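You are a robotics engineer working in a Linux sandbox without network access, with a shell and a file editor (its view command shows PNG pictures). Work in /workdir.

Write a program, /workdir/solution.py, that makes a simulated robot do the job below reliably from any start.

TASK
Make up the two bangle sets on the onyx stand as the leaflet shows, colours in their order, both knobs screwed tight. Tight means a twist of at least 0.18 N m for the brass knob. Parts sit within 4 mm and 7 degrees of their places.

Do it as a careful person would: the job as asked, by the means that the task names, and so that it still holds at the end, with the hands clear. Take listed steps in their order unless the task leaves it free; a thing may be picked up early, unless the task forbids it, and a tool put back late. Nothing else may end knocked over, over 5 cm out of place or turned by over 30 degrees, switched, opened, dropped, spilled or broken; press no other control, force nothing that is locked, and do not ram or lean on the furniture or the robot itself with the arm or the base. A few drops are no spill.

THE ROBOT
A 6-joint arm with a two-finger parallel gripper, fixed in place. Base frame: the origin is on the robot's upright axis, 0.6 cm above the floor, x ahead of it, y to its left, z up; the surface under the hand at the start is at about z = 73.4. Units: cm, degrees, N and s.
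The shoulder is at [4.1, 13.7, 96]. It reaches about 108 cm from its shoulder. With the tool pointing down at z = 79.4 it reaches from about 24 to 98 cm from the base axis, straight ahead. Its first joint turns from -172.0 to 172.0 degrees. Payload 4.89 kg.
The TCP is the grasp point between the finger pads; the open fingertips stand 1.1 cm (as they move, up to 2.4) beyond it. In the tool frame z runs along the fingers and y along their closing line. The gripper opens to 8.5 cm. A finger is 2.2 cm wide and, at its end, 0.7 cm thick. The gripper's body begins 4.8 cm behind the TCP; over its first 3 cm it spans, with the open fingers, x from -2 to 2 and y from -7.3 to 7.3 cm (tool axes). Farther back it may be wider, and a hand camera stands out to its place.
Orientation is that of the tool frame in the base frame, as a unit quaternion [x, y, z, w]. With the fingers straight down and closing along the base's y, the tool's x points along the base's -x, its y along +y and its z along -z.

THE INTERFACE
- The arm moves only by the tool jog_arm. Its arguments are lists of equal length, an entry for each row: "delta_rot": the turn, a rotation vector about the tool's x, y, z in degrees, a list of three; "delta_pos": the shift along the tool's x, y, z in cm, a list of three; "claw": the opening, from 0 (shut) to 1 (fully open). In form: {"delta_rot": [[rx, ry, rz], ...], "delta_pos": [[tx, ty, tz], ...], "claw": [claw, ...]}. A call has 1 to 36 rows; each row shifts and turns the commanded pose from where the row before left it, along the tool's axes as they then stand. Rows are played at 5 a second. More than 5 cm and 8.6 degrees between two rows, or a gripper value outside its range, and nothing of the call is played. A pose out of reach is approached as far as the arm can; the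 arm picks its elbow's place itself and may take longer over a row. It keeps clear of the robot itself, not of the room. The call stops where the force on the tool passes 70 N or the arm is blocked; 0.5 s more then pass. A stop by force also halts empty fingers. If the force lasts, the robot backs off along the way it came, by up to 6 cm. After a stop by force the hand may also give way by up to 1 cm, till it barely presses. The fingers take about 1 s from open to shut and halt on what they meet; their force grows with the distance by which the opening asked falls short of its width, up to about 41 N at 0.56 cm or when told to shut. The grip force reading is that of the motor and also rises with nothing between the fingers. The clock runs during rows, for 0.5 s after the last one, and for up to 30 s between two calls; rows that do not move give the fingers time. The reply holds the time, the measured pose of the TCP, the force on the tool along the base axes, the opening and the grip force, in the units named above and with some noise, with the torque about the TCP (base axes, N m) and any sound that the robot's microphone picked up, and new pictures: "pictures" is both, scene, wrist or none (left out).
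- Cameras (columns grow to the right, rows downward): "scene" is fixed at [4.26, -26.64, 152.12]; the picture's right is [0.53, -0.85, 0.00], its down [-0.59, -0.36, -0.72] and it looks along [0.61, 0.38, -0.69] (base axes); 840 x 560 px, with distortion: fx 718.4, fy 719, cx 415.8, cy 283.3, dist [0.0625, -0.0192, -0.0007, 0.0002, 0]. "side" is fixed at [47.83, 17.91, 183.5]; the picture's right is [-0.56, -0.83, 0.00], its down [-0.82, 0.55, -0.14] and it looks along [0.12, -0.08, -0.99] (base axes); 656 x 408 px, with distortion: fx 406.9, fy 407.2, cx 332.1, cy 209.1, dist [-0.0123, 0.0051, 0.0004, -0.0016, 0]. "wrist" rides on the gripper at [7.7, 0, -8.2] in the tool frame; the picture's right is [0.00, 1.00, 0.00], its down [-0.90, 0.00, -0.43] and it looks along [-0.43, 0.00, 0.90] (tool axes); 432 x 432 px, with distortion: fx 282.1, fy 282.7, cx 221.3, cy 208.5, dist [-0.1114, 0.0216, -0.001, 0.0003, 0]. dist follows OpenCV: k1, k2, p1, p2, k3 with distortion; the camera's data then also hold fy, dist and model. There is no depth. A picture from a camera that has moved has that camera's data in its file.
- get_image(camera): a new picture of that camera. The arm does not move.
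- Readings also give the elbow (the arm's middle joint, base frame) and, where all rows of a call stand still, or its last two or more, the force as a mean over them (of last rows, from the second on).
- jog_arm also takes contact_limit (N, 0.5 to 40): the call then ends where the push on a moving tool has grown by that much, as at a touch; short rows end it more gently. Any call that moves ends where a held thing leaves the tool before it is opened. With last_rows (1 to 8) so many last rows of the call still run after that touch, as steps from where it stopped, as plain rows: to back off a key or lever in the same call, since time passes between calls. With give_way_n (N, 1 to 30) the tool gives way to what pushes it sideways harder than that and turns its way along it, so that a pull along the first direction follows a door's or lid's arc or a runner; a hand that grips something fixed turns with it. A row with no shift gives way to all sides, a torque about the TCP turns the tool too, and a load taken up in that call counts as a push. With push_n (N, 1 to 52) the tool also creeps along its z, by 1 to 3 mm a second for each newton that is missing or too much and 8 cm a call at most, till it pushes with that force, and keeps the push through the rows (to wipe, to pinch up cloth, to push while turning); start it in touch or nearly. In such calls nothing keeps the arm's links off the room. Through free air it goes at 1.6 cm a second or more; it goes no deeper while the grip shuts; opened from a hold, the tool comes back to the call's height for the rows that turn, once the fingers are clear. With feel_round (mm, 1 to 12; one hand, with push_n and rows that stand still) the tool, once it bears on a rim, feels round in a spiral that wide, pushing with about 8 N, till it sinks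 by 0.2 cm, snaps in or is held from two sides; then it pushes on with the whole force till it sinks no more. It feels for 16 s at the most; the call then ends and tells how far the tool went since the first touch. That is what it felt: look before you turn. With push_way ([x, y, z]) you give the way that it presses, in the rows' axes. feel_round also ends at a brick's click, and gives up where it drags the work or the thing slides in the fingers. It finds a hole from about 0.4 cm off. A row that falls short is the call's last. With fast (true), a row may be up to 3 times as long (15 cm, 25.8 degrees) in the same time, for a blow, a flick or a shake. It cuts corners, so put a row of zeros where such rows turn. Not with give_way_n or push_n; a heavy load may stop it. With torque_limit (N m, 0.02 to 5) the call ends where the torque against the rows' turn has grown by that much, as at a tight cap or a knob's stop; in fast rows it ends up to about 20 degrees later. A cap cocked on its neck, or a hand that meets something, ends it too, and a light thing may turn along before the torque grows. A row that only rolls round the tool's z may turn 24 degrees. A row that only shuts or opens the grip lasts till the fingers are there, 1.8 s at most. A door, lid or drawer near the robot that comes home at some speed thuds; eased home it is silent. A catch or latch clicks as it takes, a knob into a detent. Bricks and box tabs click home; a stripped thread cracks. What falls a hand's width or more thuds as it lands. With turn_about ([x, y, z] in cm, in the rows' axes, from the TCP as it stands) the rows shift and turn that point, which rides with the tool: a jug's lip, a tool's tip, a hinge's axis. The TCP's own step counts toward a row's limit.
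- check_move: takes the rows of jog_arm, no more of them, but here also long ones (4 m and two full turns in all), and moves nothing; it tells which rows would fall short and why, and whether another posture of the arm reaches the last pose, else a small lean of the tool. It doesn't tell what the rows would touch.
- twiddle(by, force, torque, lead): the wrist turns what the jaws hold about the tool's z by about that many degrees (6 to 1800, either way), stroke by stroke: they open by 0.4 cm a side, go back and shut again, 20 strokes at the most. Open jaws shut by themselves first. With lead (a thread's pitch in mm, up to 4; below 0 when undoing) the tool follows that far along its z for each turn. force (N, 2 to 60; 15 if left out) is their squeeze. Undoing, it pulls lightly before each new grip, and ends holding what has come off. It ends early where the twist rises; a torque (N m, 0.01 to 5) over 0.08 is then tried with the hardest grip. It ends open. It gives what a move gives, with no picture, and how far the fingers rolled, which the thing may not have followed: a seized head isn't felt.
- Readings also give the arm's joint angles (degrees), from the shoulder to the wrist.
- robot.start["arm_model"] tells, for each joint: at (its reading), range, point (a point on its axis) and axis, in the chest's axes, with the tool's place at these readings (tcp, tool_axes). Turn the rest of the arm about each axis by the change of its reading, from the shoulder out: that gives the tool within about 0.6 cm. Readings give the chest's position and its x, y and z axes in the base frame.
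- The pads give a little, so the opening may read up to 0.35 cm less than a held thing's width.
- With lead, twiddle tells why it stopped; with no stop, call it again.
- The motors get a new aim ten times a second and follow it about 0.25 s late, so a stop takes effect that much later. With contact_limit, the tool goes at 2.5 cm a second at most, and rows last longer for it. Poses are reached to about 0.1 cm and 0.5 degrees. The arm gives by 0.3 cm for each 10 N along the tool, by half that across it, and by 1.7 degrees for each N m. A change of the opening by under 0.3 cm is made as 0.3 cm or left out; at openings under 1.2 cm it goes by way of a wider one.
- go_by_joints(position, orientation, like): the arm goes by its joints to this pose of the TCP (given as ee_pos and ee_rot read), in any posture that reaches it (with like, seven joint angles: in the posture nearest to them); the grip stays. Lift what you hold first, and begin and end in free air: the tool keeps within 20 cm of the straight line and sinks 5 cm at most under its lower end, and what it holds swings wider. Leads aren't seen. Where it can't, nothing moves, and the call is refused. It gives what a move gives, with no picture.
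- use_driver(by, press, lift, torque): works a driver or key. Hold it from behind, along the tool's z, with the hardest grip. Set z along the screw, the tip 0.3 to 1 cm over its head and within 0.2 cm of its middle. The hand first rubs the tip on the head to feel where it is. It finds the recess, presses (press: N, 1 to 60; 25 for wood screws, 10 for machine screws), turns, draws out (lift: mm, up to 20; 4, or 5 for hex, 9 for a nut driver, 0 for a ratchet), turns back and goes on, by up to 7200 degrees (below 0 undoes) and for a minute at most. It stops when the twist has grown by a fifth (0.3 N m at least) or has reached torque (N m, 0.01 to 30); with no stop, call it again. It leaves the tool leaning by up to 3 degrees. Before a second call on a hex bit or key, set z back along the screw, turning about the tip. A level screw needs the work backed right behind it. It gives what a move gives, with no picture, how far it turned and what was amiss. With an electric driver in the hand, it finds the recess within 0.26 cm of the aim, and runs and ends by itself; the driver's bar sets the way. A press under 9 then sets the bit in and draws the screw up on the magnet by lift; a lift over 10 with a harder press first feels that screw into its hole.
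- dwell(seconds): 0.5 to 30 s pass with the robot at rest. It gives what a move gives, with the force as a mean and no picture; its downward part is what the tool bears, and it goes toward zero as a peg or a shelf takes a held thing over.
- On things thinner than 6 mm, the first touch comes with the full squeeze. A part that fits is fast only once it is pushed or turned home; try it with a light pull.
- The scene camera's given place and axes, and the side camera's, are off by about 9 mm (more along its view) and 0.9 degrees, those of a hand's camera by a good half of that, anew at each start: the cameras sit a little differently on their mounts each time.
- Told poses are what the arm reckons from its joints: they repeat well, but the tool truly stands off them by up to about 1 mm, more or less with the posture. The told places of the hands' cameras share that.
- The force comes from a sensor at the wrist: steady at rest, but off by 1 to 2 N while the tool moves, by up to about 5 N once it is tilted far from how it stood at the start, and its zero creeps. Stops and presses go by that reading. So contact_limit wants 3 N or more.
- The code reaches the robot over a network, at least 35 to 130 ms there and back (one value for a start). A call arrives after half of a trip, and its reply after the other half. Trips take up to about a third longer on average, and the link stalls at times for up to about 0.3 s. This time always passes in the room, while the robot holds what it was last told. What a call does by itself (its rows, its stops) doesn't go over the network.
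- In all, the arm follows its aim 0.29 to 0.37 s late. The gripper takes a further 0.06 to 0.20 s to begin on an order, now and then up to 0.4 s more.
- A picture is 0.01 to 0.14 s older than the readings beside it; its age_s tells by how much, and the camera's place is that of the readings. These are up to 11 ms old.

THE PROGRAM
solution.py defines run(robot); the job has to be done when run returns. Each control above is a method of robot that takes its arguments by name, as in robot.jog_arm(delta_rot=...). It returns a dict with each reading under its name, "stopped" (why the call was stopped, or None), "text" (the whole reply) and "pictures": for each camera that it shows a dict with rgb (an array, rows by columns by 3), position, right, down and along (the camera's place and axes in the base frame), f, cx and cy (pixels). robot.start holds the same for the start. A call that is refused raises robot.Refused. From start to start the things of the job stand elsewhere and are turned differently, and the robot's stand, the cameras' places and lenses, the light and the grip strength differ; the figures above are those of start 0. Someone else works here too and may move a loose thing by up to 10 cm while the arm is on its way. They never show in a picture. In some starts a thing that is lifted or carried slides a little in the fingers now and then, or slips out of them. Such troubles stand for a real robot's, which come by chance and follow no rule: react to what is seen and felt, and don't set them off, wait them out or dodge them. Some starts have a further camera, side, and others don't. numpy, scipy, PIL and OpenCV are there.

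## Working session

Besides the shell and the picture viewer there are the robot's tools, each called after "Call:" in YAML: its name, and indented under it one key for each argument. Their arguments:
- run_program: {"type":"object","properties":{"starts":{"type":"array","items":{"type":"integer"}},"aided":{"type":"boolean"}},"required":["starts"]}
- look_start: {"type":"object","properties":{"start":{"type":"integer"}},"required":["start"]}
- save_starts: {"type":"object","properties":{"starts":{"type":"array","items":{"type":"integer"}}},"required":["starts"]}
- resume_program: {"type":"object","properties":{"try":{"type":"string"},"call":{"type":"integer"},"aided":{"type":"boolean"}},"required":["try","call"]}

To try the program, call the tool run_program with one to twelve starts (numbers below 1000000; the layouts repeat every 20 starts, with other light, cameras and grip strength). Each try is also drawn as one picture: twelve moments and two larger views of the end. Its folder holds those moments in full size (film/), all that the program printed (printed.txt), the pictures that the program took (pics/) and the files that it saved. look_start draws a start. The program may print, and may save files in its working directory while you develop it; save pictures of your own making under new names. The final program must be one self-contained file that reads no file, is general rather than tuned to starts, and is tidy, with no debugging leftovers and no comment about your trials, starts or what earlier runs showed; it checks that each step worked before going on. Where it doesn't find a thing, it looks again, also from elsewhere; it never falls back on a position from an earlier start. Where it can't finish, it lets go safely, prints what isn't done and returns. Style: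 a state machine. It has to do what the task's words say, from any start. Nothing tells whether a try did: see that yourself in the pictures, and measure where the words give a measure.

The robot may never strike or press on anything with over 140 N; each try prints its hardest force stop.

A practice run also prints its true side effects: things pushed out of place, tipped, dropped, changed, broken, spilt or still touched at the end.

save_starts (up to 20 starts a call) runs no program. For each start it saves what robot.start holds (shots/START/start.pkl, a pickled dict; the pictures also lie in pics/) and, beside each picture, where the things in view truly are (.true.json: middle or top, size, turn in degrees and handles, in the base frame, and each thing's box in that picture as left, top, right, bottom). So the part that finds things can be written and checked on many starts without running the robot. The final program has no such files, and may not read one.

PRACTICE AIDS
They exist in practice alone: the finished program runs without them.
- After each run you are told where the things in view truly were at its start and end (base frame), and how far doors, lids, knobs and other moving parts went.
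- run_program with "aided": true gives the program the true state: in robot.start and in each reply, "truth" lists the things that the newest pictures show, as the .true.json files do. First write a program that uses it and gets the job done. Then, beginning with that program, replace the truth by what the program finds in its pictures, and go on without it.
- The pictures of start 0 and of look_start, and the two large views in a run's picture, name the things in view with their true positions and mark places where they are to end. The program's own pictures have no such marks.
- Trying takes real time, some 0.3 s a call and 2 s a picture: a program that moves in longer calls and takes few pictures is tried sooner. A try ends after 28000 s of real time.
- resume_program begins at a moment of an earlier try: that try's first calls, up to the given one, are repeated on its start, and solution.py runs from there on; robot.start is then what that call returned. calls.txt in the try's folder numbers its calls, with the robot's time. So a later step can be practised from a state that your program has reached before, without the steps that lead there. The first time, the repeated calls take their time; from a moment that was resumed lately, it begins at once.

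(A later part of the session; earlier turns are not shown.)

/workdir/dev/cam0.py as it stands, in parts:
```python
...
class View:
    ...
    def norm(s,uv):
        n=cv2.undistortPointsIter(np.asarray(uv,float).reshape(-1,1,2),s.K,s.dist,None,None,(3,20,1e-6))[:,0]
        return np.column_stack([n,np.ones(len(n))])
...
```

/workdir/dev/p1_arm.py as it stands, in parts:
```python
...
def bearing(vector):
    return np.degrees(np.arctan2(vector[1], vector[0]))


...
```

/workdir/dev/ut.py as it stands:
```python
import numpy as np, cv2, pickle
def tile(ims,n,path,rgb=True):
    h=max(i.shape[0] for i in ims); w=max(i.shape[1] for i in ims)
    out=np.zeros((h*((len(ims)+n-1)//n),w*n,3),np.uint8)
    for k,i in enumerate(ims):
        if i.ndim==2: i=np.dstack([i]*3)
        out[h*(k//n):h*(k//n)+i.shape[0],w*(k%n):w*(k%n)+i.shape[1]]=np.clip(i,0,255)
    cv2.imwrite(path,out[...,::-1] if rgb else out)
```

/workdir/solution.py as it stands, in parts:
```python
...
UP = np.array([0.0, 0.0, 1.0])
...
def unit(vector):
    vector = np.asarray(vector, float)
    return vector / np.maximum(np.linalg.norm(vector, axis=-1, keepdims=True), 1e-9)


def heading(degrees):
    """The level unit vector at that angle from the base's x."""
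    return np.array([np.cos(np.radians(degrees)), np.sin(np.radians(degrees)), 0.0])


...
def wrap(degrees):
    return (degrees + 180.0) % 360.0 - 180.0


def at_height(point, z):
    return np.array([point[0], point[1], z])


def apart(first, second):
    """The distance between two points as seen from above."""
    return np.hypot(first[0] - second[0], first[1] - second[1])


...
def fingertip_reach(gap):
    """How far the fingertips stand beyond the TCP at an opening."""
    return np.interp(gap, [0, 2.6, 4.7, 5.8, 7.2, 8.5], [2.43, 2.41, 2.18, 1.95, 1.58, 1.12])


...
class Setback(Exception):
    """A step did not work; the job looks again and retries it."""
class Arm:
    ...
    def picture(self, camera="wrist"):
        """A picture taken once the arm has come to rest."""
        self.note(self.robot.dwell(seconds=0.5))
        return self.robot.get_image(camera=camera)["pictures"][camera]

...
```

Call:
run_program:
  starts: [1,3,6,7]
  aided: true

```text
start 1: the program ran to its end; ended at 156 s after 142 calls; force stops 0; side effects: none; picture: runs/008_start1/film.png
truly, at the start (base frame, cm): onyx bangle stand middle [64.4, -34.1, 81.3], turned -131.0 degrees; velvet roll middle [83.4, -20.2, 79.5], turned 129.0 degrees; gold stone bangle middle [85.1, -9.4, 75.7], turned 154.0 degrees; red stone bangle middle [71.8, -16.4, 75.6], turned 20.0 degrees; white stone bangle middle [102.1, -37.6, 75.5], turned 73.0 degrees; white stone bangle middle [101.6, -22.2, 75.5], turned -163.0 degrees; red stone bangle middle [80.1, -0.6, 75.6], turned 21.0 degrees; gold stone bangle middle [86.5, -33.6, 75.7], turned -37.0 degrees; velvet roll middle [54.0, -49.5, 79.5], turned 51.0 degrees; blue stone bangle middle [36.2, -60.2, 75.7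], turned -50.0 degrees; pink stone bangle middle [65.7, -58.9, 75.6], turned -54.0 degrees; green stone bangle middle [25.3, -51.1, 75.5], turned -131.0 degrees; green stone bangle middle [45.1, -34.6, 75.5], turned 108.0 degrees; pink stone bangle middle [55.4, -70.6, 75.6], turned -48.0 degrees; blue stone bangle middle [46.2, -56.3, 75.7], turned -130.0 degrees; brass knob middle [76.1, -41.4, 76.2], turned 126.0 degrees
truly, at the end (base frame, cm): onyx bangle stand middle [64.4, -34.1, 81.3], turned -131.0 degrees; velvet roll middle [83.4, -20.2, 79.5], turned 129.0 degrees; gold stone bangle middle [85.1, -9.4, 75.7], turned 154.0 degrees; red stone bangle middle [71.8, -16.4, 75.6], turned 20.0 degrees; white stone bangle middle [102.1, -37.6, 75.5], turned 73.0 degrees; white stone bangle middle [101.6, -22.2, 75.5], turned -163.0 degrees; red stone bangle middle [80.1, -0.6, 75.6], turned 21.0 degrees; gold stone bangle middle [86.5, -33.6, 75.7], turned -37.0 degrees; velvet roll middle [54.0, -49.5, 79.5], turned 51.0 degrees; blue stone bangle middle [36.2, -60.2, 75.7], turned -50.0 degrees; pink stone bangle middle [65.7, -58.9, 75.6], turned -54.0 degrees; green stone bangle middle [25.3, -51.1, 75.5], turned -131.0 degrees; green stone bangle middle [45.1, -34.6, 75.5], turned 108.0 degrees; pink stone bangle middle [55.4, -70.6, 75.6], turned -48.0 degrees; blue stone bangle middle [46.2, -56.3, 75.7], turned -130.0 degrees; brass knob middle [76.1, -41.4, 76.2], turned 126.0 degrees
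True 0.01999999999999602
[-0.01  0.02 -0.03] [-0.17 -0.19  0.03] [ 23.8 -15.3 131.5] [24.32, -14.81, 131.41]
[ 0.05 -0.08 -0.05] [-0.12 -0.1  -0.37] [ 28.1  -8.3 131.4] [28.3, -7.69, 131.31]
[ 0.09 -0.15 -0.09] [-0.22 -0.13 -0.42] [ 29.6  -0.3 131.4] [29.58, 0.39, 131.27]
[ 0.22 -0.02 -0.06] [-0.22 -0.13 -0.42] [ 10.   -0.3 138.3] [10.01, 0.4, 138.3]
[ 0.12  0.01 -0.06] [-0.24 -0.09  0.08] [  9.5  -1.6 138.3] [9.79, -0.99, 138.3]
[ 0.08  0.07 -0.06] [ 0.22 -0.06 -0.19] [  5.8   0.2 138.5] [6.31, 0.69, 138.51]
[0.04 0.03 0.  ] [-0.16  0.2  -0.27] [  7.6  -3.4 138.3] [8.29, -3.1, 138.3]
[0.01 0.1  0.01] [-0.09  0.07 -0.17] [  6.3  -3.6 138.4] [6.99, -3.5, 138.3]
[-0.12  0.13 -0.03] [-0.09  0.07 -0.17] [  9.7 -23.1 131.5] [10.4, -22.89, 131.49]
[-0.04  0.1  -0.02] [ 0.    0.   -0.27] [ 17.5 -20.5 131.4] [18.09, -20.1, 131.41]

start 3: the program ran to its end; ended at 149 s after 142 calls; force stops 0; side effects: none; picture: runs/008_start3/film.png
truly, at the start (base frame, cm): onyx bangle stand middle [43.9, -54.4, 80.4], turned -151.0 degrees; velvet roll middle [56.7, -44.3, 78.6], turned 17.0 degrees; gold stone bangle middle [85.4, -61.9, 74.8], turned -65.0 degrees; red stone bangle middle [42.3, -40.5, 74.6], turned -171.0 degrees; white stone bangle middle [76.2, -35.9, 74.6], turned 120.0 degrees; white stone bangle middle [49.8, -33.6, 74.6], turned -45.0 degrees; red stone bangle middle [62.5, -29.1, 74.6], turned -111.0 degrees; gold stone bangle middle [55.9, -63.4, 74.8], turned 175.0 degrees; velvet roll middle [27.2, -93.3, 78.6], turned -12.0 degrees; blue stone bangle middle [17.5, -52.2, 74.8], turned 129.0 degrees; pink stone bangle middle [46.9, -68.3, 74.6], turned 50.0 degrees; green stone bangle middle [27.5, -47.4, 74.6], turned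 23.0 degrees; green stone bangle middle [27.0, -57.0, 74.6], turned 29.0 degrees; pink stone bangle middle [25.6, -68.2, 74.6], turned -57.0 degrees; blue stone bangle middle [19.2, -60.7, 74.8], turned -58.0 degrees; brass knob middle [65.9, -61.6, 75.3], turned -78.0 degrees
truly, at the end (base frame, cm): onyx bangle stand middle [43.9, -54.4, 80.4], turned -151.0 degrees; velvet roll middle [56.7, -44.3, 78.6], turned 17.0 degrees; gold stone bangle middle [85.4, -61.9, 74.8], turned -65.0 degrees; red stone bangle middle [42.3, -40.5, 74.6], turned -171.0 degrees; white stone bangle middle [76.2, -35.9, 74.6], turned 120.0 degrees; white stone bangle middle [49.8, -33.6, 74.6], turned -45.0 degrees; red stone bangle middle [62.5, -29.1, 74.6], turned -111.0 degrees; gold stone bangle middle [55.9, -63.4, 74.8], turned 175.0 degrees; velvet roll middle [27.2, -93.3, 78.6], turned -12.0 degrees; blue stone bangle middle [17.5, -52.2, 74.8], turned 129.0 degrees; pink stone bangle middle [46.9, -68.3, 74.6], turned 50.0 degrees; green stone bangle middle [27.5, -47.4, 74.6], turned 23.0 degrees; green stone bangle middle [27.0, -57.0, 74.6], turned 29.0 degrees; pink stone bangle middle [25.6, -68.2, 74.6], turned -57.0 degrees; blue stone bangle middle [19.2, -60.7, 74.8], turned -58.0 degrees; brass knob middle [65.9, -61.6, 75.3], turned -78.0 degrees
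True -0.04999999999999716
[ 0.04  0.02 -0.04] [ 0.05  0.1  -0.31] [ 15.8 -21.5 131.3] [16.4, -21.18, 131.3]
[0.04 0.02 0.01] [-0.11  0.03 -0.15] [ 22.5 -16.8 131.3] [23.0, -16.31, 131.29]
[ 0.06 -0.01  0.03] [-0.1   0.13 -0.16] [ 27.4 -10.2 131.3] [27.7, -9.61, 131.28]
[ 0.08  0.   -0.05] [-0.1   0.13 -0.16] [  9.6  -2.  138.3] [9.9, -1.41, 138.3]
[ 0.03  0.04 -0.03] [ 0.04 -0.25 -0.15] [  8.5  -3.  138.3] [9.11, -2.51, 138.3]
[ 0.01  0.06 -0.06] [-0.1   0.05 -0.05] [  5.9   0.2 138.5] [6.59, 0.42, 138.5]
[ 0.06  0.05 -0.07] [-0.02  0.16 -0.08] [  6.   -4.  138.3] [6.7, -3.9, 138.31]
[ 0.06  0.11 -0.1 ] [ 0.    0.   -0.06] [  4.7  -3.6 138.3] [5.4, -3.91, 138.3]
[ 0.    0.14 -0.01] [-0.08  0.08 -0.06] [ -0.3 -22.6 131.5] [0.41, -22.79, 131.49]
[ 0.03  0.03 -0.01] [ 0.16  0.02 -0.17] [  7.8 -23.6 131.3] [8.48, -23.51, 131.29]

start 6: the program ran to its end; ended at 160 s after 140 calls; force stops 0; side effects: none; picture: runs/008_start6/film.png
truly, at the start (base frame, cm): onyx bangle stand middle [57.0, -47.5, 80.4], turned -59.0 degrees; velvet roll middle [76.8, -42.5, 78.6], turned 107.0 degrees; gold stone bangle middle [71.1, -3.6, 74.8], turned -145.0 degrees; red stone bangle middle [77.8, -9.2, 74.7], turned -145.0 degrees; white stone bangle middle [72.0, -28.7, 74.6], turned -101.0 degrees; white stone bangle middle [85.3, -35.8, 74.6], turned -121.0 degrees; red stone bangle middle [86.1, -21.4, 74.7], turned -148.0 degrees; gold stone bangle middle [62.7, -18.8, 74.8], turned -129.0 degrees; velvet roll middle [39.9, -53.4, 78.6], turned -131.0 degrees; blue stone bangle middle [18.8, -59.3, 74.8], turned 29.0 degrees; pink stone bangle middle [44.1, -72.6, 74.7], turned 82.0 degrees; green stone bangle middle [51.8, -20.9, 74.6], turned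 9.0 degrees; green stone bangle middle [31.6, -68.5, 74.6], turned -174.0 degrees; pink stone bangle middle [40.4, -35.6, 74.7], turned -41.0 degrees; blue stone bangle middle [32.7, -42.5, 74.8], turned -155.0 degrees; brass knob middle [62.0, -33.1, 75.4], turned 51.0 degrees
truly, at the end (base frame, cm): onyx bangle stand middle [57.0, -47.5, 80.4], turned -59.0 degrees; velvet roll middle [76.8, -42.5, 78.6], turned 107.0 degrees; gold stone bangle middle [71.1, -3.6, 74.8], turned -145.0 degrees; red stone bangle middle [77.8, -9.2, 74.7], turned -145.0 degrees; white stone bangle middle [72.0, -28.7, 74.6], turned -101.0 degrees; white stone bangle middle [85.3, -35.8, 74.6], turned -121.0 degrees; red stone bangle middle [86.1, -21.4, 74.7], turned -148.0 degrees; gold stone bangle middle [62.7, -18.8, 74.8], turned -129.0 degrees; velvet roll middle [39.9, -53.4, 78.6], turned -131.0 degrees; blue stone bangle middle [18.8, -59.3, 74.8], turned 29.0 degrees; pink stone bangle middle [44.1, -72.6, 74.7], turned 82.0 degrees; green stone bangle middle [51.8, -20.9, 74.6], turned 9.0 degrees; green stone bangle middle [31.6, -68.5, 74.6], turned -174.0 degrees; pink stone bangle middle [40.4, -35.6, 74.7], turned -41.0 degrees; blue stone bangle middle [32.7, -42.5, 74.8], turned -155.0 degrees; brass knob middle [62.0, -33.1, 75.4], turned 51.0 degrees
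True 0.009999999999990905
[ 0.02 -0.   -0.02] [-0.17  0.19 -0.  ] [ 20.1 -18.9 131.3] [20.71, -18.5, 131.33]
[ 0.02 -0.04  0.03] [-0.14 -0.09  0.  ] [ 25.7 -13.  131.4] [26.1, -12.39, 131.41]
[ 0.13 -0.06  0.01] [ 0.    0.   -0.25] [ 29.1  -5.5 131.3] [29.21, -4.81, 131.31]
[ 0.11 -0.   -0.04] [ 0.    0.   -0.25] [  9.9  -1.2 138.3] [10.09, -0.5, 138.3]
[0.11 0.01 0.01] [ 0.25  0.07 -0.11] [  9.3  -2.5 138.3] [9.7, -1.89, 138.31]
[ 0.09  0.   -0.03] [-0.19 -0.17 -0.22] [5.900e+00 1.000e-01 1.385e+02] [6.5, 0.51, 138.51]
[ 0.04  0.04 -0.08] [ 0.06  0.1  -0.07] [  6.9  -3.9 138.3] [7.61, -3.79, 138.31]
[ 0.    0.13 -0.05] [ 0.01 -0.16 -0.15] [  5.5  -3.8 138.3] [6.21, -3.9, 138.3]
[-0.    0.13 -0.01] [ 0.01 -0.16 -0.15] [  4.6 -23.4 131.5] [5.3, -23.5, 131.41]
[-0.09  0.02  0.01] [-0.08 -0.35 -0.38] [ 12.6 -22.5 131.5] [13.3, -22.28, 131.4]

start 7: the program ran to its end; ended at 148 s after 140 calls; force stops 0; side effects: none; picture: runs/008_start7/film.png
truly, at the start (base frame, cm): onyx bangle stand middle [50.5, -49.8, 80.2], turned -83.0 degrees; velvet roll middle [72.4, -15.9, 78.4], turned 151.0 degrees; gold stone bangle middle [60.1, -9.7, 74.6], turned -77.0 degrees; red stone bangle middle [46.2, -25.0, 74.4], turned 16.0 degrees; white stone bangle middle [80.3, -36.0, 74.4], turned 171.0 degrees; white stone bangle middle [36.5, -33.9, 74.4], turned 23.0 degrees; red stone bangle middle [51.3, -18.1, 74.4], turned 135.0 degrees; gold stone bangle middle [59.7, -27.3, 74.6], turned 57.0 degrees; velvet roll middle [31.0, -78.2, 78.4], turned -178.0 degrees; blue stone bangle middle [11.6, -62.1, 74.6], turned 143.0 degrees; pink stone bangle middle [38.1, -63.9, 74.4], turned 173.0 degrees; green stone bangle middle [17.5, -51.7,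 74.4], turned -82.0 degrees; green stone bangle middle [31.8, -42.2, 74.4], turned -138.0 degrees; pink stone bangle middle [26.6, -66.2, 74.4], turned 40.0 degrees; blue stone bangle middle [28.3, -55.4, 74.6], turned 37.0 degrees; brass knob middle [70.3, -39.4, 75.1], turned 159.0 degrees
truly, at the end (base frame, cm): onyx bangle stand middle [50.5, -49.8, 80.2], turned -83.0 degrees; velvet roll middle [72.4, -15.9, 78.4], turned 151.0 degrees; gold stone bangle middle [60.1, -9.7, 74.6], turned -77.0 degrees; red stone bangle middle [46.2, -25.0, 74.4], turned 16.0 degrees; white stone bangle middle [80.3, -36.0, 74.4], turned 171.0 degrees; white stone bangle middle [36.5, -33.9, 74.4], turned 23.0 degrees; red stone bangle middle [51.3, -18.1, 74.4], turned 135.0 degrees; gold stone bangle middle [59.7, -27.3, 74.6], turned 57.0 degrees; velvet roll middle [31.0, -78.2, 78.4], turned -178.0 degrees; blue stone bangle middle [11.6, -62.1, 74.6], turned 143.0 degrees; pink stone bangle middle [38.1, -63.9, 74.4], turned 173.0 degrees; green stone bangle middle [17.5, -51.7, 74.4], turned -82.0 degrees; green stone bangle middle [31.8, -42.2, 74.4], turned -138.0 degrees; pink stone bangle middle [26.6, -66.2, 74.4], turned 40.0 degrees; blue stone bangle middle [28.3, -55.4, 74.6], turned 37.0 degrees; brass knob middle [70.3, -39.4, 75.1], turned 159.0 degrees
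True 0.030000000000001137
[-0.01 -0.05 -0.08] [-0.26 -0.01 -0.34] [ 18.3 -20.1 131.3] [18.89, -19.79, 131.4]
[ 0.03 -0.26 -0.03] [-0.11  0.03 -0.49] [ 24.5 -14.9 131.2] [24.88, -14.29, 131.29]
[ 0.1  -0.31 -0.08] [-0.11  0.01 -0.15] [ 28.5  -7.7 131.2] [28.71, -6.99, 131.3]
[ 0.21 -0.19 -0.01] [-0.11  0.01 -0.15] [  9.9  -1.6 138.3] [10.21, -1.0, 138.29]
[ 0.12 -0.08  0.  ] [-0.03 -0.11 -0.38] [  9.   -2.8 138.3] [9.5, -2.31, 138.31]
[ 0.07 -0.   -0.02] [-0.15 -0.06 -0.19] [6.000e+00 1.000e-01 1.385e+02] [6.6, 0.41, 138.49]
[ 0.06 -0.01 -0.02] [ 0.09 -0.06 -0.27] [  6.5  -4.  138.3] [7.2, -4.0, 138.31]
[0.07 0.06 0.01] [-0.24  0.08 -0.08] [  5.2  -3.8 138.3] [5.9, -3.9, 138.3]
[-0.07  0.14 -0.03] [-0.24  0.08 -0.08] [  2.5 -23.1 131.5] [3.2, -23.19, 131.49]
[-0.17 -0.04 -0.03] [ 0.    0.   -0.27] [ 10.6 -23.1 131.3] [11.3, -23.0, 131.3]
```

```bash
cd /workdir/dev; cat >> ut.py <<'EOF'
def load(name):
    L=pickle.load(open(f'/workdir/runs/{name}/log.pkl','rb'))
    for t,n,k,d in L:
        for p in d.get('pictures',{}).values(): p['rgb']=cv2.imdecode(p['rgb'],1)
    return L
def wrist(L,tag=''):
    return [(t,d['pictures']['wrist']) for t,n,k,d in L[1:] if t.startswith(tag) and 'wrist' in d.get('pictures',{})]
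np.set_printoptions(precision=2,suppress=True,linewidth=170)
EOF
python3 -c "
from ut import *
L=load('008_start7')
ims=[p['rgb'] for t,p in wrist(L,'first')+wrist(L,'cal')[:1]+wrist(L,'survey')]
tile(ims,4,'../v/a.png')
"
```

```text
(no output)
```

View /workdir/v/a.png

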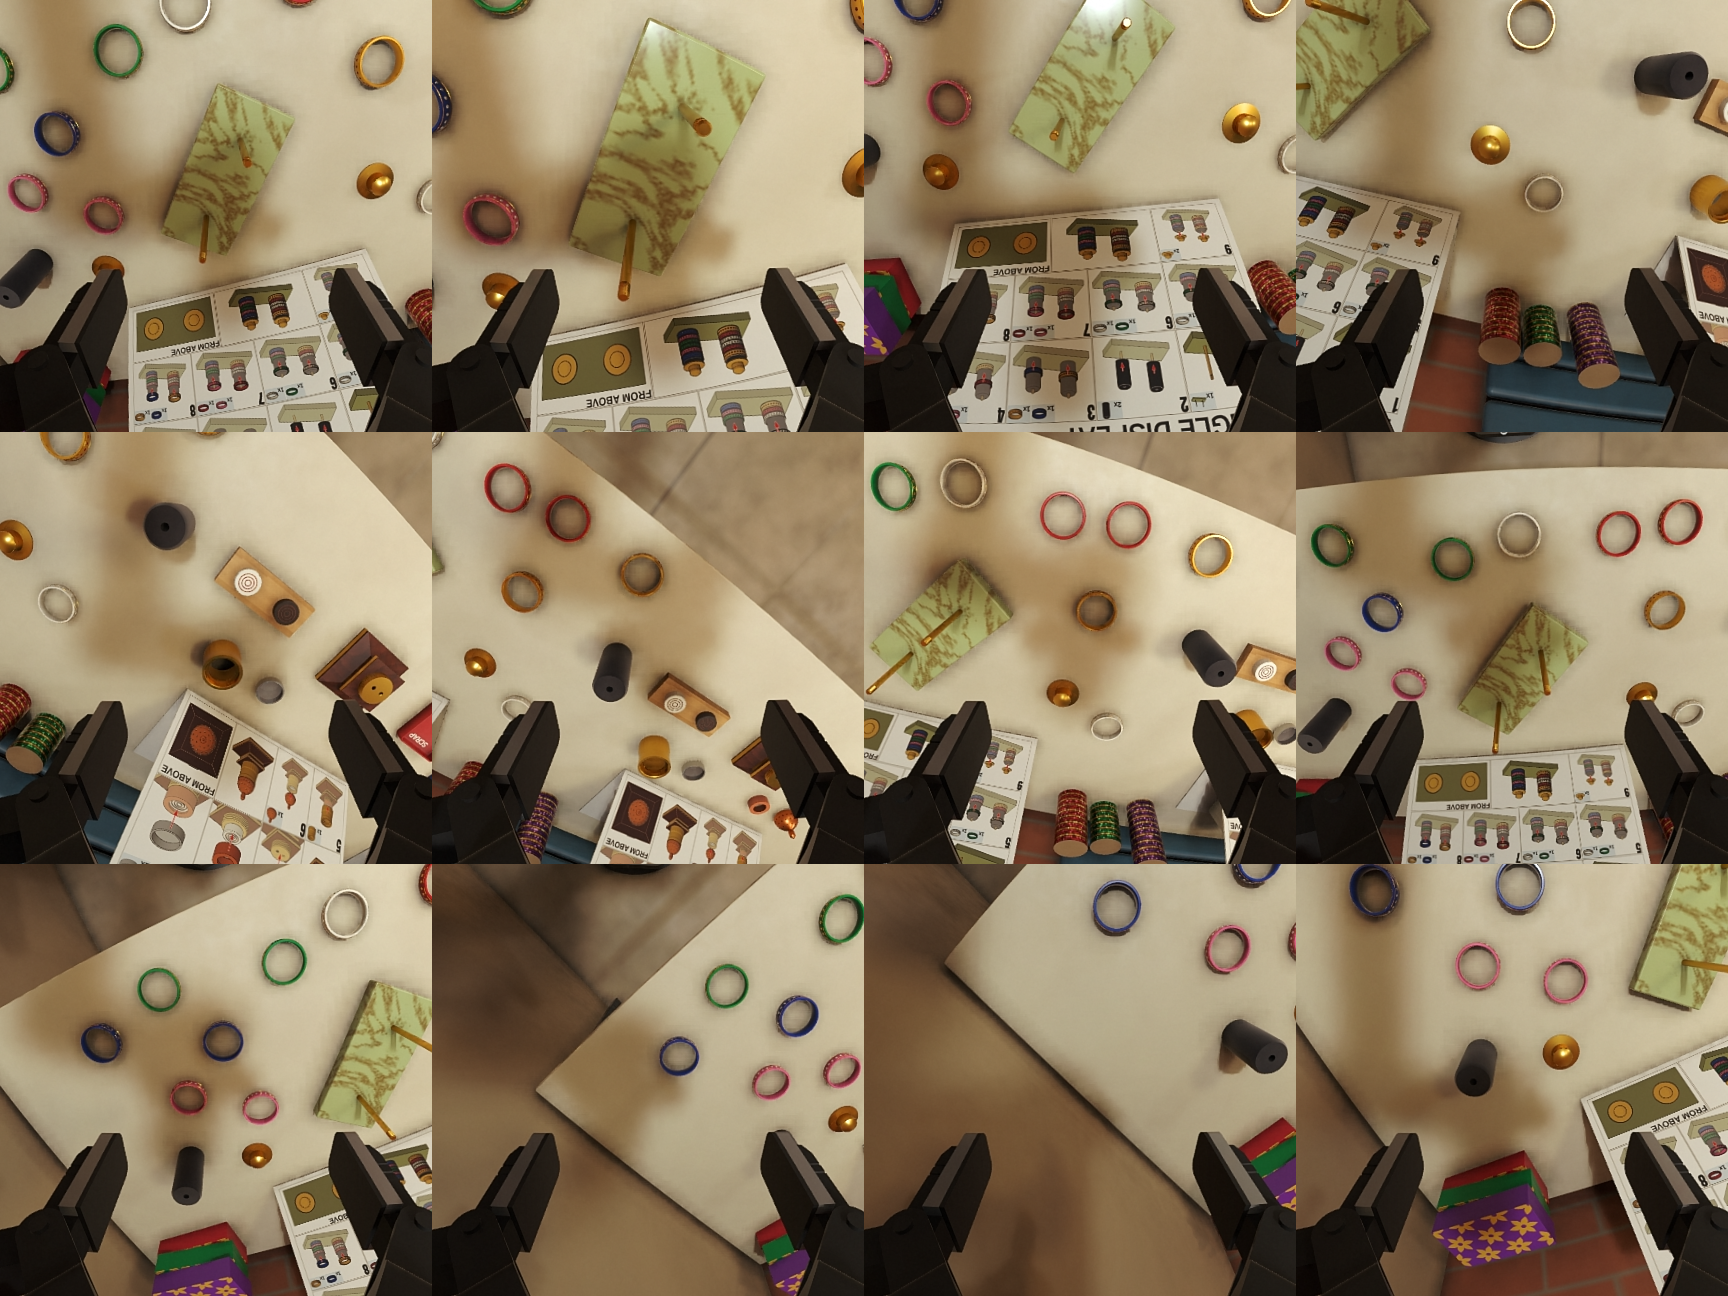

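```bash
cd /workdir/dev; cat > p2_view.py <<'EOF'


# ---------------------------------------------------------------- pictures

def finger_pieces(gap):
    """The corners of the convex pieces that make up both fingers, in the tool frame."""
    tip, half = fingertip_reach(gap), gap / 2
    pad = 1.1, [(half, tip), (half + 0.75, tip), (half + 1.4, tip - 0.8), (half + 2.2, tip - 3.8), (half, tip - 3.8)]
    linkage = 1.95, [(half + 0.2, tip - 3.8), (half + 3.3, tip - 4.4), (6.3 + gap / 8.5, -6.0), (0.7, -6.0)]
    return [np.array([[x, side * y, z] for y, z in section for x in (-depth, depth)])
            for side in (-1, 1) for depth, section in (pad, linkage)]


class View:
    """A picture with its camera's lens and pose. `mount` corrects the told pose."""

    def __init__(self, picture, mount=np.zeros(6)):
        self.rgb = np.asarray(picture["rgb"], np.float32)
        self.focal = np.array([picture["f"], picture.get("fy", picture["f"])])
        self.middle = np.array([picture["cx"], picture["cy"]])
        self.distortion = picture.get("dist", np.zeros(5))
        self.told_pos = np.array(picture["position"], float)
        self.told_rot = Rotation.from_matrix(np.column_stack([picture[k] for k in ("right", "down", "along")]))
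        self.clear = np.zeros(self.rgb.shape[:2], np.float32)
        self.clear[3:-3, 3:-3] = 1
        self.remount(mount)

    def remount(self, mount):
        self.pos = self.told_pos + self.told_rot.apply(mount[:3])
        self.axes = (self.told_rot * Rotation.from_rotvec(mount[3:], degrees=True)).as_matrix()

    def hide(self, corners):
        """Leave out of use what lies behind a convex body."""
        hull = cv2.convexHull(np.round(self.project(corners)).astype(np.int32))
        cv2.fillConvexPoly(self.clear, hull, 0)
        cv2.polylines(self.clear, [hull], True, 0, 7)

    def rays(self, points):
        return (points - self.pos) @ self.axes

    def project(self, points):
        ray = self.rays(points)
        x, y = (np.clip(ray[..., k] / np.maximum(ray[..., 2], 1e-3), -9, 9) for k in (0, 1))
        k1, k2, p1, p2, k3 = self.distortion
        r = np.minimum(x * x + y * y, 2.0)
        radial = 1 + r * (k1 + r * (k2 + r * k3))
        return np.stack([x * radial + 2 * p1 * x * y + p2 * (r + 2 * x * x),
                         y * radial + 2 * p2 * x * y + p1 * (r + 2 * y * y)], -1) * self.focal + self.middle

    def on_level(self, rays, z):
        """Where rays, given in the camera's axes, meet a height."""
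        way = rays @ self.axes.T
        return self.pos + way * (z - self.pos[2]) / way[..., 2:]

    def colours(self, points):
        """The colours at these points, and which of them are in plain sight."""
        pixels = self.project(points)
        return sample(self.rgb, pixels), sample(self.clear, pixels) > 0.99


def sample(image, pixels):
    """An image's values at pixel places of any shape."""
    grid = np.ascontiguousarray(pixels, np.float32).reshape(-1, pixels.shape[-2], 2)
    values = [cv2.remap(image, grid[k:k + 30000], None, cv2.INTER_LINEAR) for k in range(0, len(grid), 30000)]
    return np.concatenate(values).reshape(pixels.shape[:-1] + image.shape[2:])


def blur(image, sigma):
    return cv2.GaussianBlur(np.asarray(image, np.float32), (0, 0), sigma)


def level_grid(middle, half_length, half_width, cell, yaw=0.0):
    """A level grid of points around a place, as rows by columns by 3."""
    along, across = (np.arange(-round(half / cell), round(half / cell) + 1) * cell for half in (half_length, half_width))
    return middle + along[None, :, None] * heading(yaw) + across[:, None, None] * heading(yaw + 90)


def vertex(before, peak, after):
    """The fraction of a step by which a maximum lies off the middle one of three values."""
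    return 0.5 * (before - after) / np.minimum(before - 2 * peak + after, -1e-9)
EOF
cat > p3_stand.py <<'EOF'


# ------------------------------------------------------------------- stand

SLAB_LENGTH, SLAB_WIDTH, SLAB_HEIGHT = 21.0, 10.2, 2.4
POST_OFFSET, POST_RADIUS, POST_HEIGHT = 5.6, 0.4, 10.4
VEIN_CELL = 0.08


def find_slab(view, near, reach):
    """The best match for the pale green slab around a place: its score, middle and yaw."""
    cell = 0.4
    grid = level_grid(near, reach, reach, cell)
    rgb, seen = view.colours(grid)
    if seen.sum() < 500:
        return 0.0, near, 0.0
    log = np.log(rgb + 8)
    green = log @ [-1.5, 2.5, -1.0]
    bright = seen & (log[..., 1] >= np.percentile(log[seen][:, 1], 70))
    green -= np.median(green[bright])
    pale = log[..., 1] > np.median(log[bright][:, 1]) - 0.9
    onyx = (np.clip((green - 0.12) / 0.2, 0, 1) * (seen & pale & (green < 1.3))).astype(np.float32)
    best = 0.0, near, 0.0
    offsets = level_grid(np.zeros(3), 14, 14, cell)
    for yaw in np.arange(0.0, 180.0, 3.0):
        outside = np.maximum(abs(offsets @ heading(yaw)) - SLAB_LENGTH / 2,
                             abs(offsets @ heading(yaw + 90)) - SLAB_WIDTH / 2)
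        inner, border = outside <= 0, (outside > 0) & (outside < 2)
        score = cv2.filter2D(onyx, -1, inner / inner.sum() - border / border.sum(), borderType=cv2.BORDER_CONSTANT)
        if score.max() > best[0]:
            best = score.max(), grid.reshape(-1, 3)[score.argmax()], yaw
    return best


def match_veins(pattern, image, reach):
    """Pairs of (column, row) places at which two flattened views of the slab look alike."""
    half, search = 12, int(reach / VEIN_CELL)
    padded = np.pad(image, search)
    pairs = []
    for row in range(half + 18, pattern.shape[0] - half - 17, 12):
        for col in range(half + 18, pattern.shape[1] - half - 17, 12):
            patch = pattern[row - half:row + half + 1, col - half:col + half + 1]
            window = padded[row - half:row + half + 2 * search + 1, col - half:col + half + 2 * search + 1]
            likeness = cv2.matchTemplate(window, patch, cv2.TM_CCOEFF_NORMED)
            _, best, _, (x, y) = cv2.minMaxLoc(likeness)
            if 0.8 < best < 0.9999 and patch.std() > 0.01 and 0 < min(x, y) and max(x, y) < 2 * search:
                pairs.append([(col, row), (col + x - search + vertex(*likeness[y, x - 1:x + 2]),
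                                           row + y - search + vertex(*likeness[y - 1:y + 2, x]))])
    return np.array(pairs).reshape(-1, 2, 2)


class Stand:
    """The stand's pose (the middle of the slab's top, and its yaw), followed by its veins."""

    def __init__(self, middle, yaw):
        self.middle, self.yaw = middle, yaw
        self.pattern = None
        self.post_offsets = [np.array([side * POST_OFFSET, 0.0, 0.0]) for side in (1, -1)]

    def place(self, offsets):
        return self.middle + Rotation.from_euler("z", self.yaw, degrees=True).apply(offsets)

    def post(self, index, height=0.0):
        return self.place(self.post_offsets[index]) + height * UP

    def outside(self, points):
        """How far points lie outside the slab, as seen from above."""
        offsets = points - self.middle
        return np.maximum(abs(offsets @ heading(self.yaw)) - SLAB_LENGTH / 2,
                          abs(offsets @ heading(self.yaw + 90)) - SLAB_WIDTH / 2)

    def grid(self):
        return level_grid(self.middle, SLAB_LENGTH / 2 + 1.2, SLAB_WIDTH / 2 + 1.2, VEIN_CELL, self.yaw)

    def cell_places(self, cells):
        return self.grid()[0, 0] + VEIN_CELL * cells @ [heading(self.yaw), heading(self.yaw + 90)]

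    def veins(self, view):
        """The slab's top as seen from above, with light and shade taken out."""
        green = np.log(view.colours(self.grid())[0][..., 1] + 8)
        return np.clip(blur(green, 1.0) - blur(green, 4.0), -0.2, 0.2)

    def calibrate(self, views):
        """The correction of the hand camera's mount that makes these views of the slab agree."""
        mount = np.zeros(6)
        for reach in (4.5, 1.0, 0.4, 0.4):
            pattern, matches = self.veins(views[0]), []
            for view in views[1:]:
                places = self.cell_places(match_veins(pattern, self.veins(view), reach))
                if len(places) >= 12:
                    matches.append((view, views[0].rays(places[:, 0]), view.rays(places[:, 1])))
            if len(matches) < len(views) - 2:
                raise Setback("the stand's veins do not match between views")

            def misses(values):
                for view in views:
                    view.remount(values[:6])
                return [(views[0].on_level(first, values[6]) - view.on_level(second, values[6]))[:, :2].ravel()
                        for view, first, second in matches]

            fit = least_squares(lambda values: np.concatenate(misses(values)), np.append(mount, self.middle[2]),
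                                loss="soft_l1", f_scale=0.02)
            worst = max(np.median(abs(miss)) for miss in misses(fit.x))
            mount = fit.x[:6]
            _, self.middle, yaw = find_slab(views[0], at_height(self.middle, fit.x[6]), 20)
            self.yaw += wrap(2 * (yaw - self.yaw)) / 2
        if worst > 0.1:
            raise Setback("the views of the stand disagree")
        return mount

    def learn(self, views):
        """Note the slab's veins, and measure where the posts stand on it."""
        self.pattern = np.median([self.veins(view) for view in views], axis=0)
        for index in (0, 1):
            foot = self.post(index)
            for reach, cell in ((1.6, 0.1), (0.15, 0.015)):
                feet = level_grid(foot, reach, reach, cell).reshape(-1, 3)
                foot = feet[np.argmax(sum(post_likeness(view, feet) for view in views))]
            self.post_offsets[index] = Rotation.from_euler("z", -self.yaw, degrees=True).apply(foot - self.middle)
        if abs(apart(*self.post_offsets) - 2 * POST_OFFSET) > 0.3:
            raise Setback("the stand's posts were not found")

    def follow(self, view):
        """Correct the pose from one view. Tells whether the stand is near where it was."""
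        before = self.middle, self.yaw
        for reach, tolerance in ((1.6, 0.12), (0.3, 0.05)):
            places = self.cell_places(match_veins(self.pattern, self.veins(view), reach)) - self.middle
            old, new = (places[..., 0] + 1j * places[..., 1]).T
            agreeing = np.zeros(len(old), bool)
            for first in range(len(old)):
                second = (first + len(old) // 2) % len(old)
                turn = np.exp(1j * np.angle((new[second] - new[first]) * np.conj(old[second] - old[first])))
                near = abs(new - new[first] - turn * (old - old[first])) < tolerance
                agreeing = max(agreeing, near, key=np.sum)
            if agreeing.sum() < 8:
                self.middle, self.yaw = before
                return False
            old, new = old[agreeing], new[agreeing]
            angle = np.angle(np.vdot(old - old.mean(), new - new.mean()))
            shift = new.mean() - np.exp(1j * angle) * old.mean()
            self.middle, self.yaw = self.middle + [shift.real, shift.imag, 0], self.yaw + np.degrees(angle)
        return True


def post_likeness(view, feet):
    """How strongly a view shows the two edges of a post standing at each of these places."""
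    sideways = unit(np.cross(feet - view.pos, UP))[:, None]
    axis = feet[:, None] + np.linspace(1.0, POST_HEIGHT - 1.4, 24)[:, None] * UP
    score = 0.0
    for side in (-1, 1):
        inner, seen = view.colours(axis + side * (POST_RADIUS - 0.08) * sideways)
        outer, _ = view.colours(axis + side * (POST_RADIUS + 0.08) * sideways)
        score += np.mean(seen * np.sqrt(np.linalg.norm(inner - outer, axis=-1)), axis=1)
    return score * min(apart(view.pos, feet.mean(axis=0)) / 8, 1)
EOF
cat > build.sh <<'EOF'
cd /workdir/dev; cat p[0-9]*.py > sol.py; if [ $# -gt 0 ]; then cat sol.py "$@" > ../solution.py; fi
EOF
sh build.sh; cat > t1.py <<'EOF'
from ut import *; from sol import *
import json,time
for i in range(20):
    d=pickle.load(open(f'../shots/{i}/start.pkl','rb'))
    st=[t for c in ('scene','side') for t in json.load(open(f'../shots/{i}/pics/000_{c}.true.json'))['things'] if 'stand' in t['name']][0]
    o=''
    for c in ('scene','side','wrist'):
        t=time.time(); s,m,y=find_slab(View(d['pictures'][c]),np.array([40,0,76.4]),90)
        o+=f' {c} {s:.2f} {apart(m,st["centre"]):5.1f} {wrap(2*(y-st["yaw"]))/2:4.0f}'
    print(i,o,round(time.time()-t,2))
EOF
python3 t1.py; cat > t2.py <<'EOF'
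from ut import *; from sol import *
import sys,time
def mkviews(L,tag,mount=np.zeros(6)):
    out=[];last=None
    for t,n,k,d in L:
        if 'ee_pos' in d: last=d
        if t.startswith(tag) and n=='get_image' and 'wrist' in d['pictures']:
            v=View(d['pictures']['wrist'],mount); v.tag=t; v.truth=d.get('truth')
            v.hp=np.array(last['ee_pos']); v.hr=Rotation.from_quat(last['ee_rot']); v.gap=last['finger_gap']
            for c in finger_pieces(v.gap): v.hide(v.hp+v.hr.apply(c))
            out.append(v)
    return out
def calib(name,verbose=False):
    L=load(name); st=[t for t in L[0][3]['truth'] if 'stand' in t['name']][0]
    t=time.time()
    V=mkviews(L,'cal')
    s,m,y=find_slab(V[0],at_height(st['centre'],76.4),20)
    S=Stand(m,y); mount=S.calibrate(V); S.learn(V)
    if verbose:
        print(name,round(s,2),mount,'dz',round(S.middle[2]-2.4-st['foot_top_z'][0],2),'mid',(S.post(0)+S.post(1))[:2]/2-st['centre'][:2],'sp',round(apart(*S.post_offsets),3),round(time.time()-t,1))
        p=S.post(0); o=[]
        for v in V: ok=S.follow(v); o.append(str((S.post(0)-p)[:2]) if ok else 'X')
        print('    ',' '.join(o))
    return L,S,mount
if __name__=='__main__':
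    for n in sys.argv[1:]: L,S,m=calib(n,True)
EOF
python3 t2.py 008_start{1,3,6,7}
```

```text
0  scene 0.74   2.5   -2 side 0.87   0.3   -2 wrist 0.73   0.9   -2 0.49
1  scene 0.69   2.8    2 side 0.80   0.4    2 wrist 0.56   1.0   -4 0.48
2  scene 0.69   2.8   -1 side 0.84   1.9   -1 wrist 0.60   2.2   -4 0.48
3  scene 0.72   1.6    1 side 0.87   0.8    1 wrist 0.70   1.2    4 0.5
4  scene 0.65  72.4   39 side 0.84   0.7    0 wrist 0.69   0.7    0 0.48
5  scene 0.58   4.7    0 side 0.89   1.0    0 wrist 0.07  56.8   57 0.5
6  scene 0.51   2.2   -1 side 0.83   2.0   -1 wrist 0.18  54.2   59 0.53
7  scene 0.84   0.7   -1 side 0.87   1.1   -1 wrist 0.71   0.5   -1 0.57
8  scene 0.69   1.9   -1 side 0.88   0.8   -1 wrist 0.19  53.3   29 0.59
9  scene 0.72   0.9    2 side 0.81   0.8   -1 wrist 0.54   7.2   68 0.57
10  scene 0.68   2.5    1 side 0.60   1.4   -2 wrist 0.80   0.6    1 0.54
11  scene 0.84   4.5   -1 side 0.84   0.6   -1 wrist 0.67   1.3   -1 0.5
12  scene 0.77   0.9    2 side 0.57   1.3   -1 wrist 0.88   0.4   -1 0.49
13  scene 0.69   1.3    3 side 0.69   2.2    0 wrist 0.86   0.8    0 0.5
14  scene 0.78   0.5    1 side 0.88   0.8   -2 wrist 0.39   1.2   79 0.49
15  scene 0.75   3.4    5 side 0.85   1.0   -1 wrist 0.24   9.6   86 0.5
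16  scene 0.79   0.2   -1 side 0.16  21.0   62 wrist 0.87   0.2   -1 0.49
17  scene 0.76   1.2    0 side 0.89   1.3    0 wrist 0.20  57.2  -84 0.49
18  scene 0.59   1.7   -6 side 0.89   1.0    0 wrist 0.17  54.0  -51 0.49
19  scene 0.78   1.5   -4 side 0.89   0.5   -1 wrist 0.32  11.8  -76 0.48Traceback (most recent call last):
  File "/workdir/dev/t2.py", line 26, in <module>
    for n in sys.argv[1:]: L,S,m=calib(n,True)
                                 ~~~~~^^^^^^^^
  File "/workdir/dev/t2.py", line 18, in calib
    S=Stand(m,y); mount=S.calibrate(V); S.learn(V)
                                        ~~~~~~~^^^
  File "/workdir/dev/sol.py", line 403, in learn
    raise Setback("the stand's posts were not found")
sol.Setback: the stand's posts were not found
```

```bash
cd /workdir/dev; cat > t3.py <<'EOF'
from t2 import *
ims=[]
for name in sys.argv[1:]:
    L=load(name); st=[t for t in L[0][3]['truth'] if 'stand' in t['name']][0]
    V=mkviews(L,'cal')
    s,m,y=find_slab(V[0],at_height(st['centre'],76.4),20)
    S=Stand(m,y); mount=S.calibrate(V)
    try: S.learn(V)
    except Setback as e: print(e)
    print(s,mount,S.middle,S.yaw,st['centre'],st['yaw'],st['foot_top_z'],S.post_offsets)
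    for k in (0,1):
        v=V[k]; im=(v.rgb*(0.6+.4*v.clear[...,None])+40*(1-v.clear[...,None])).astype(np.uint8).copy()
        for i in (0,1):
            for h in (0,10.4): cv2.circle(im,tuple(np.round(v.project(S.post(i,h))).astype(int)),1,(0,0,255),-1)
        ims.append(im)
tile(ims,4,'../v/a.png')
EOF
python3 t3.py 008_start{1,3,6,7}
```

```text
the stand's posts were not found
0.71467495 [-0.21  0.64 -0.47  0.1   0.12 -0.57] [ 64.4  -34.1   78.29] 48.0 [64.4, -34.1, 81.3] -131.0 [74.9, 87.7] [array([5.86, 0.16, 0.  ]), array([-5.75, -0.13,  0.  ])]
the stand's posts were not found
0.8441393 [-0.49  1.63 -4.    0.34  0.03 -0.04] [ 43.5  -54.4   80.36] 30.0 [43.9, -54.4, 80.4] -151.0 [74.0, 86.8] [array([ 6.1 , -0.22,  0.  ]), array([-5.56, -0.04,  0.  ])]
the stand's posts were not found
0.8574846 [-0.04 -0.33  0.52 -0.18  0.15 -0.08] [ 57.4  -47.9   75.82] 120.0 [57.0, -47.5, 80.4] -59.0 [74.0, 86.8] [array([6.34, 0.15, 0.  ]), array([-5.28, -0.01,  0.  ])]
the stand's posts were not found
0.6978081 [-0.22  0.1  -0.23  0.08  0.06  0.49] [ 50.5  -49.4   76.79] 96.0 [50.5, -49.8, 80.2] -83.0 [73.8, 86.6] [array([5.3 , 0.18, 0.  ]), array([-6.29, -0.04,  0.  ])]
```

View /workdir/v/a.png

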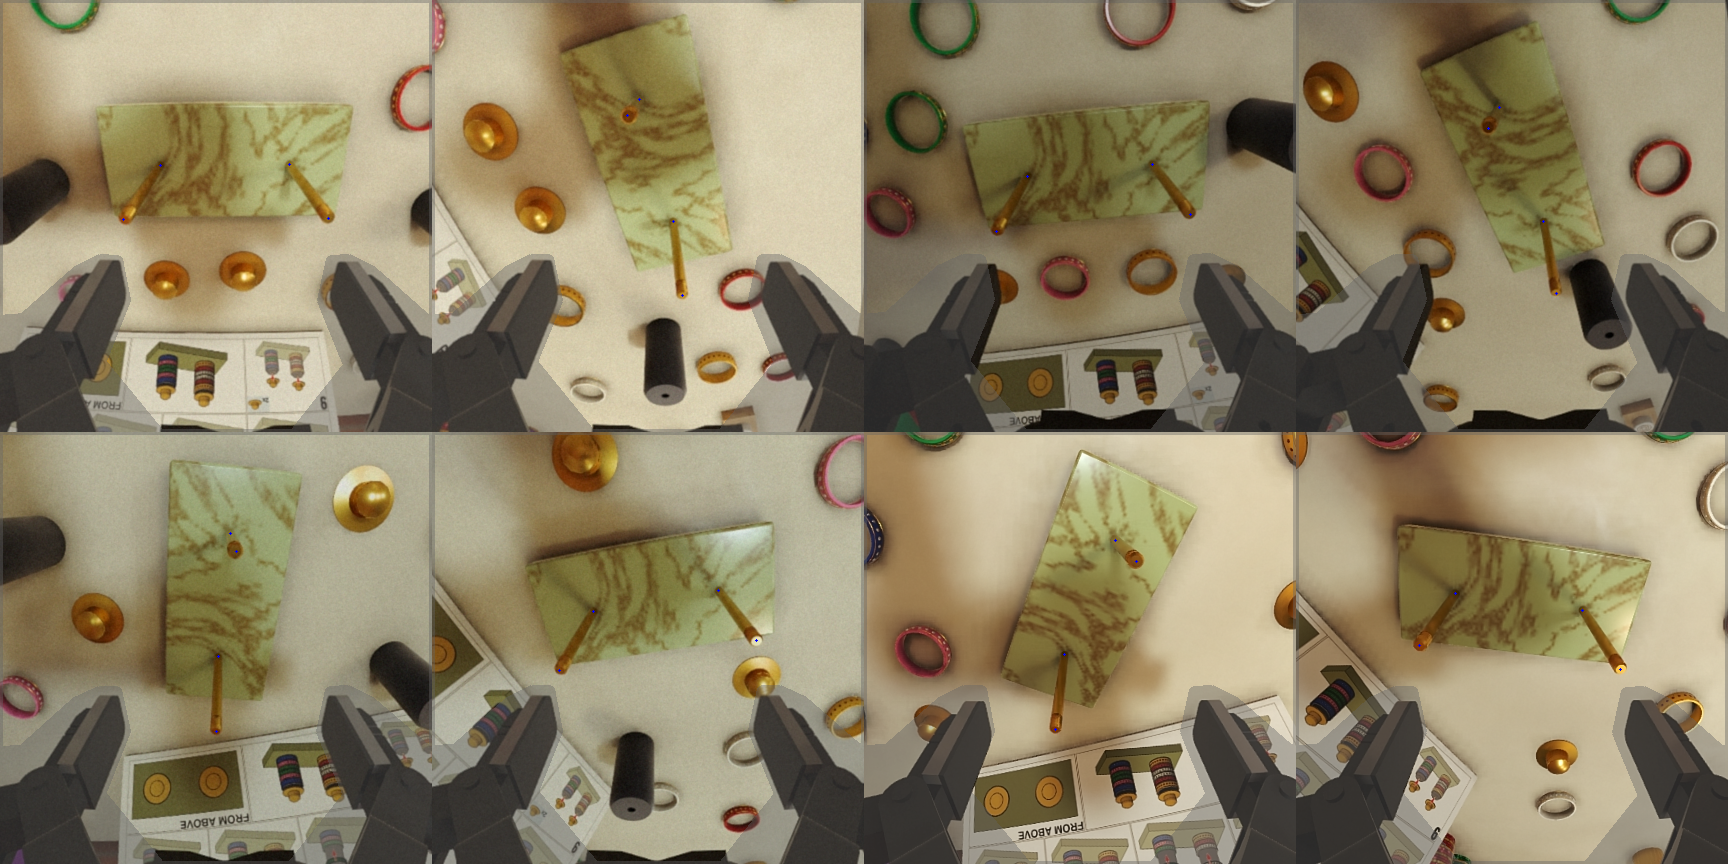

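```bash
cd /workdir/dev; python3 - <<'EOF'
s=open('p3_stand.py').read()
s=s.replace("5.6, 0.4, 10.4","5.8, 0.4, 10.4")
a=s.index("            def misses(values):"); b=s.index("        if worst > 0.1:")
s=s[:a]+'''            def misses(values):
                for view in views:
                    view.remount(values)
                z = self.middle[2]
                return [(views[0].on_level(first, z) - view.on_level(second, z))[:, :2].ravel()
                        for view, first, second in matches]

            mount = least_squares(lambda values: np.concatenate(misses(values)), mount, loss="soft_l1", f_scale=0.02).x
            worst = max(np.median(abs(miss)) for miss in misses(mount))
            _, self.middle, yaw = find_slab(views[0], self.middle, 20)
            self.yaw += wrap(2 * (yaw - self.yaw)) / 2
'''+s[b:]
a=s.index("    def learn("); b=s.index("    def follow(")
s=s[:a]+'''    def learn(self, views):
        """Measure where the posts stand, and note how the veins lie between them."""
        found = []
        for index in (0, 1):
            foot = self.post(index)
            for reach, cell in ((1.6, 0.1), (0.15, 0.015)):
                feet = level_grid(foot, reach, reach, cell).reshape(-1, 3)
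                foot = feet[np.argmax(sum(post_likeness(view, feet) for view in views))]
            found.append(foot)
        if abs(apart(*found) - 2 * POST_OFFSET) > 0.25:
            raise Setback("the stand's posts were not found")
        self.middle, self.yaw = np.mean(found, axis=0), bearing(found[0] - found[1])
        self.pattern = np.median([self.veins(view) for view in views], axis=0)

'''+s[b:]
a=s.index("        self.post_offsets = [np"); b=s.index("    def outside(")
s=s[:a]+'''
    def post(self, index, height=0.0):
        """The point on a post's axis at a height over the slab."""
        return self.middle + POST_OFFSET * heading(self.yaw + 180 * index) + height * UP

'''+s[b:]
open('p3_stand.py','w').write(s)
s=open('t2.py').read()
s=s.replace("S.learn(V)\n","""S.learn(V)
    z=[d for t,n,k,d in L if t=='touch' and d['stopped']][0]['ee_pos'][2]-2.43-10.4
    mount[:3]+=V[0].told_rot.inv().apply(UP*(z-S.middle[2])); S.middle[2]=z
    for v in V: v.remount(mount)
""").replace(",'sp',round(apart(*S.post_offsets),3)","")
open('t2.py','w').write(s)
EOF
sh build.sh; python3 t2.py 008_start{1,3,6,7}
```

```text
008_start1 0.71 [-0.21  0.22  0.4   0.1   0.13 -0.56] dz 0.02 mid [0.02 0.05] 1.9
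     [-0.  0.] [-0.    0.01] [0.   0.01] [-0.01 -0.01] [-0. -0.] [0.02 0.02] [-0.01 -0.  ] [ 0.01 -0.01] [-0.01  0.02]
008_start3 0.84 [-0.53 -0.1  -0.39  0.32  0.1  -0.02] dz -0.05 mid [-0.09  0.02] 1.9
     [ 0.01 -0.  ] [-0.01 -0.01] [ 0.   -0.01] [-0.01  0.02] [0.02 0.  ] [-0.02 -0.01] [0.   0.04] [-0.02  0.01] [ 0.02 -0.01]
008_start6 0.86 [-0.05 -0.08 -0.02 -0.18  0.16 -0.08] dz 0.01 mid [0.07 0.03] 1.9
     [-0. -0.] [0.01 0.02] [ 0. -0.] [-0.    0.01] [-0.01 -0.01] [-0.01 -0.  ] [-0.   -0.01] [0. 0.] [-0.01 -0.01]
008_start7 0.7 [-0.23 -0.13  0.27  0.09  0.07  0.5 ] dz 0.03 mid [-0.02 -0.11] 1.9
     [-0.  0.] [-0.  0.] [ 0.01 -0.  ] [0. 0.] [-0.02 -0.  ] [ 0.02 -0.01] [-0.  0.] [-0.01 -0.  ] [-0.  0.]
```

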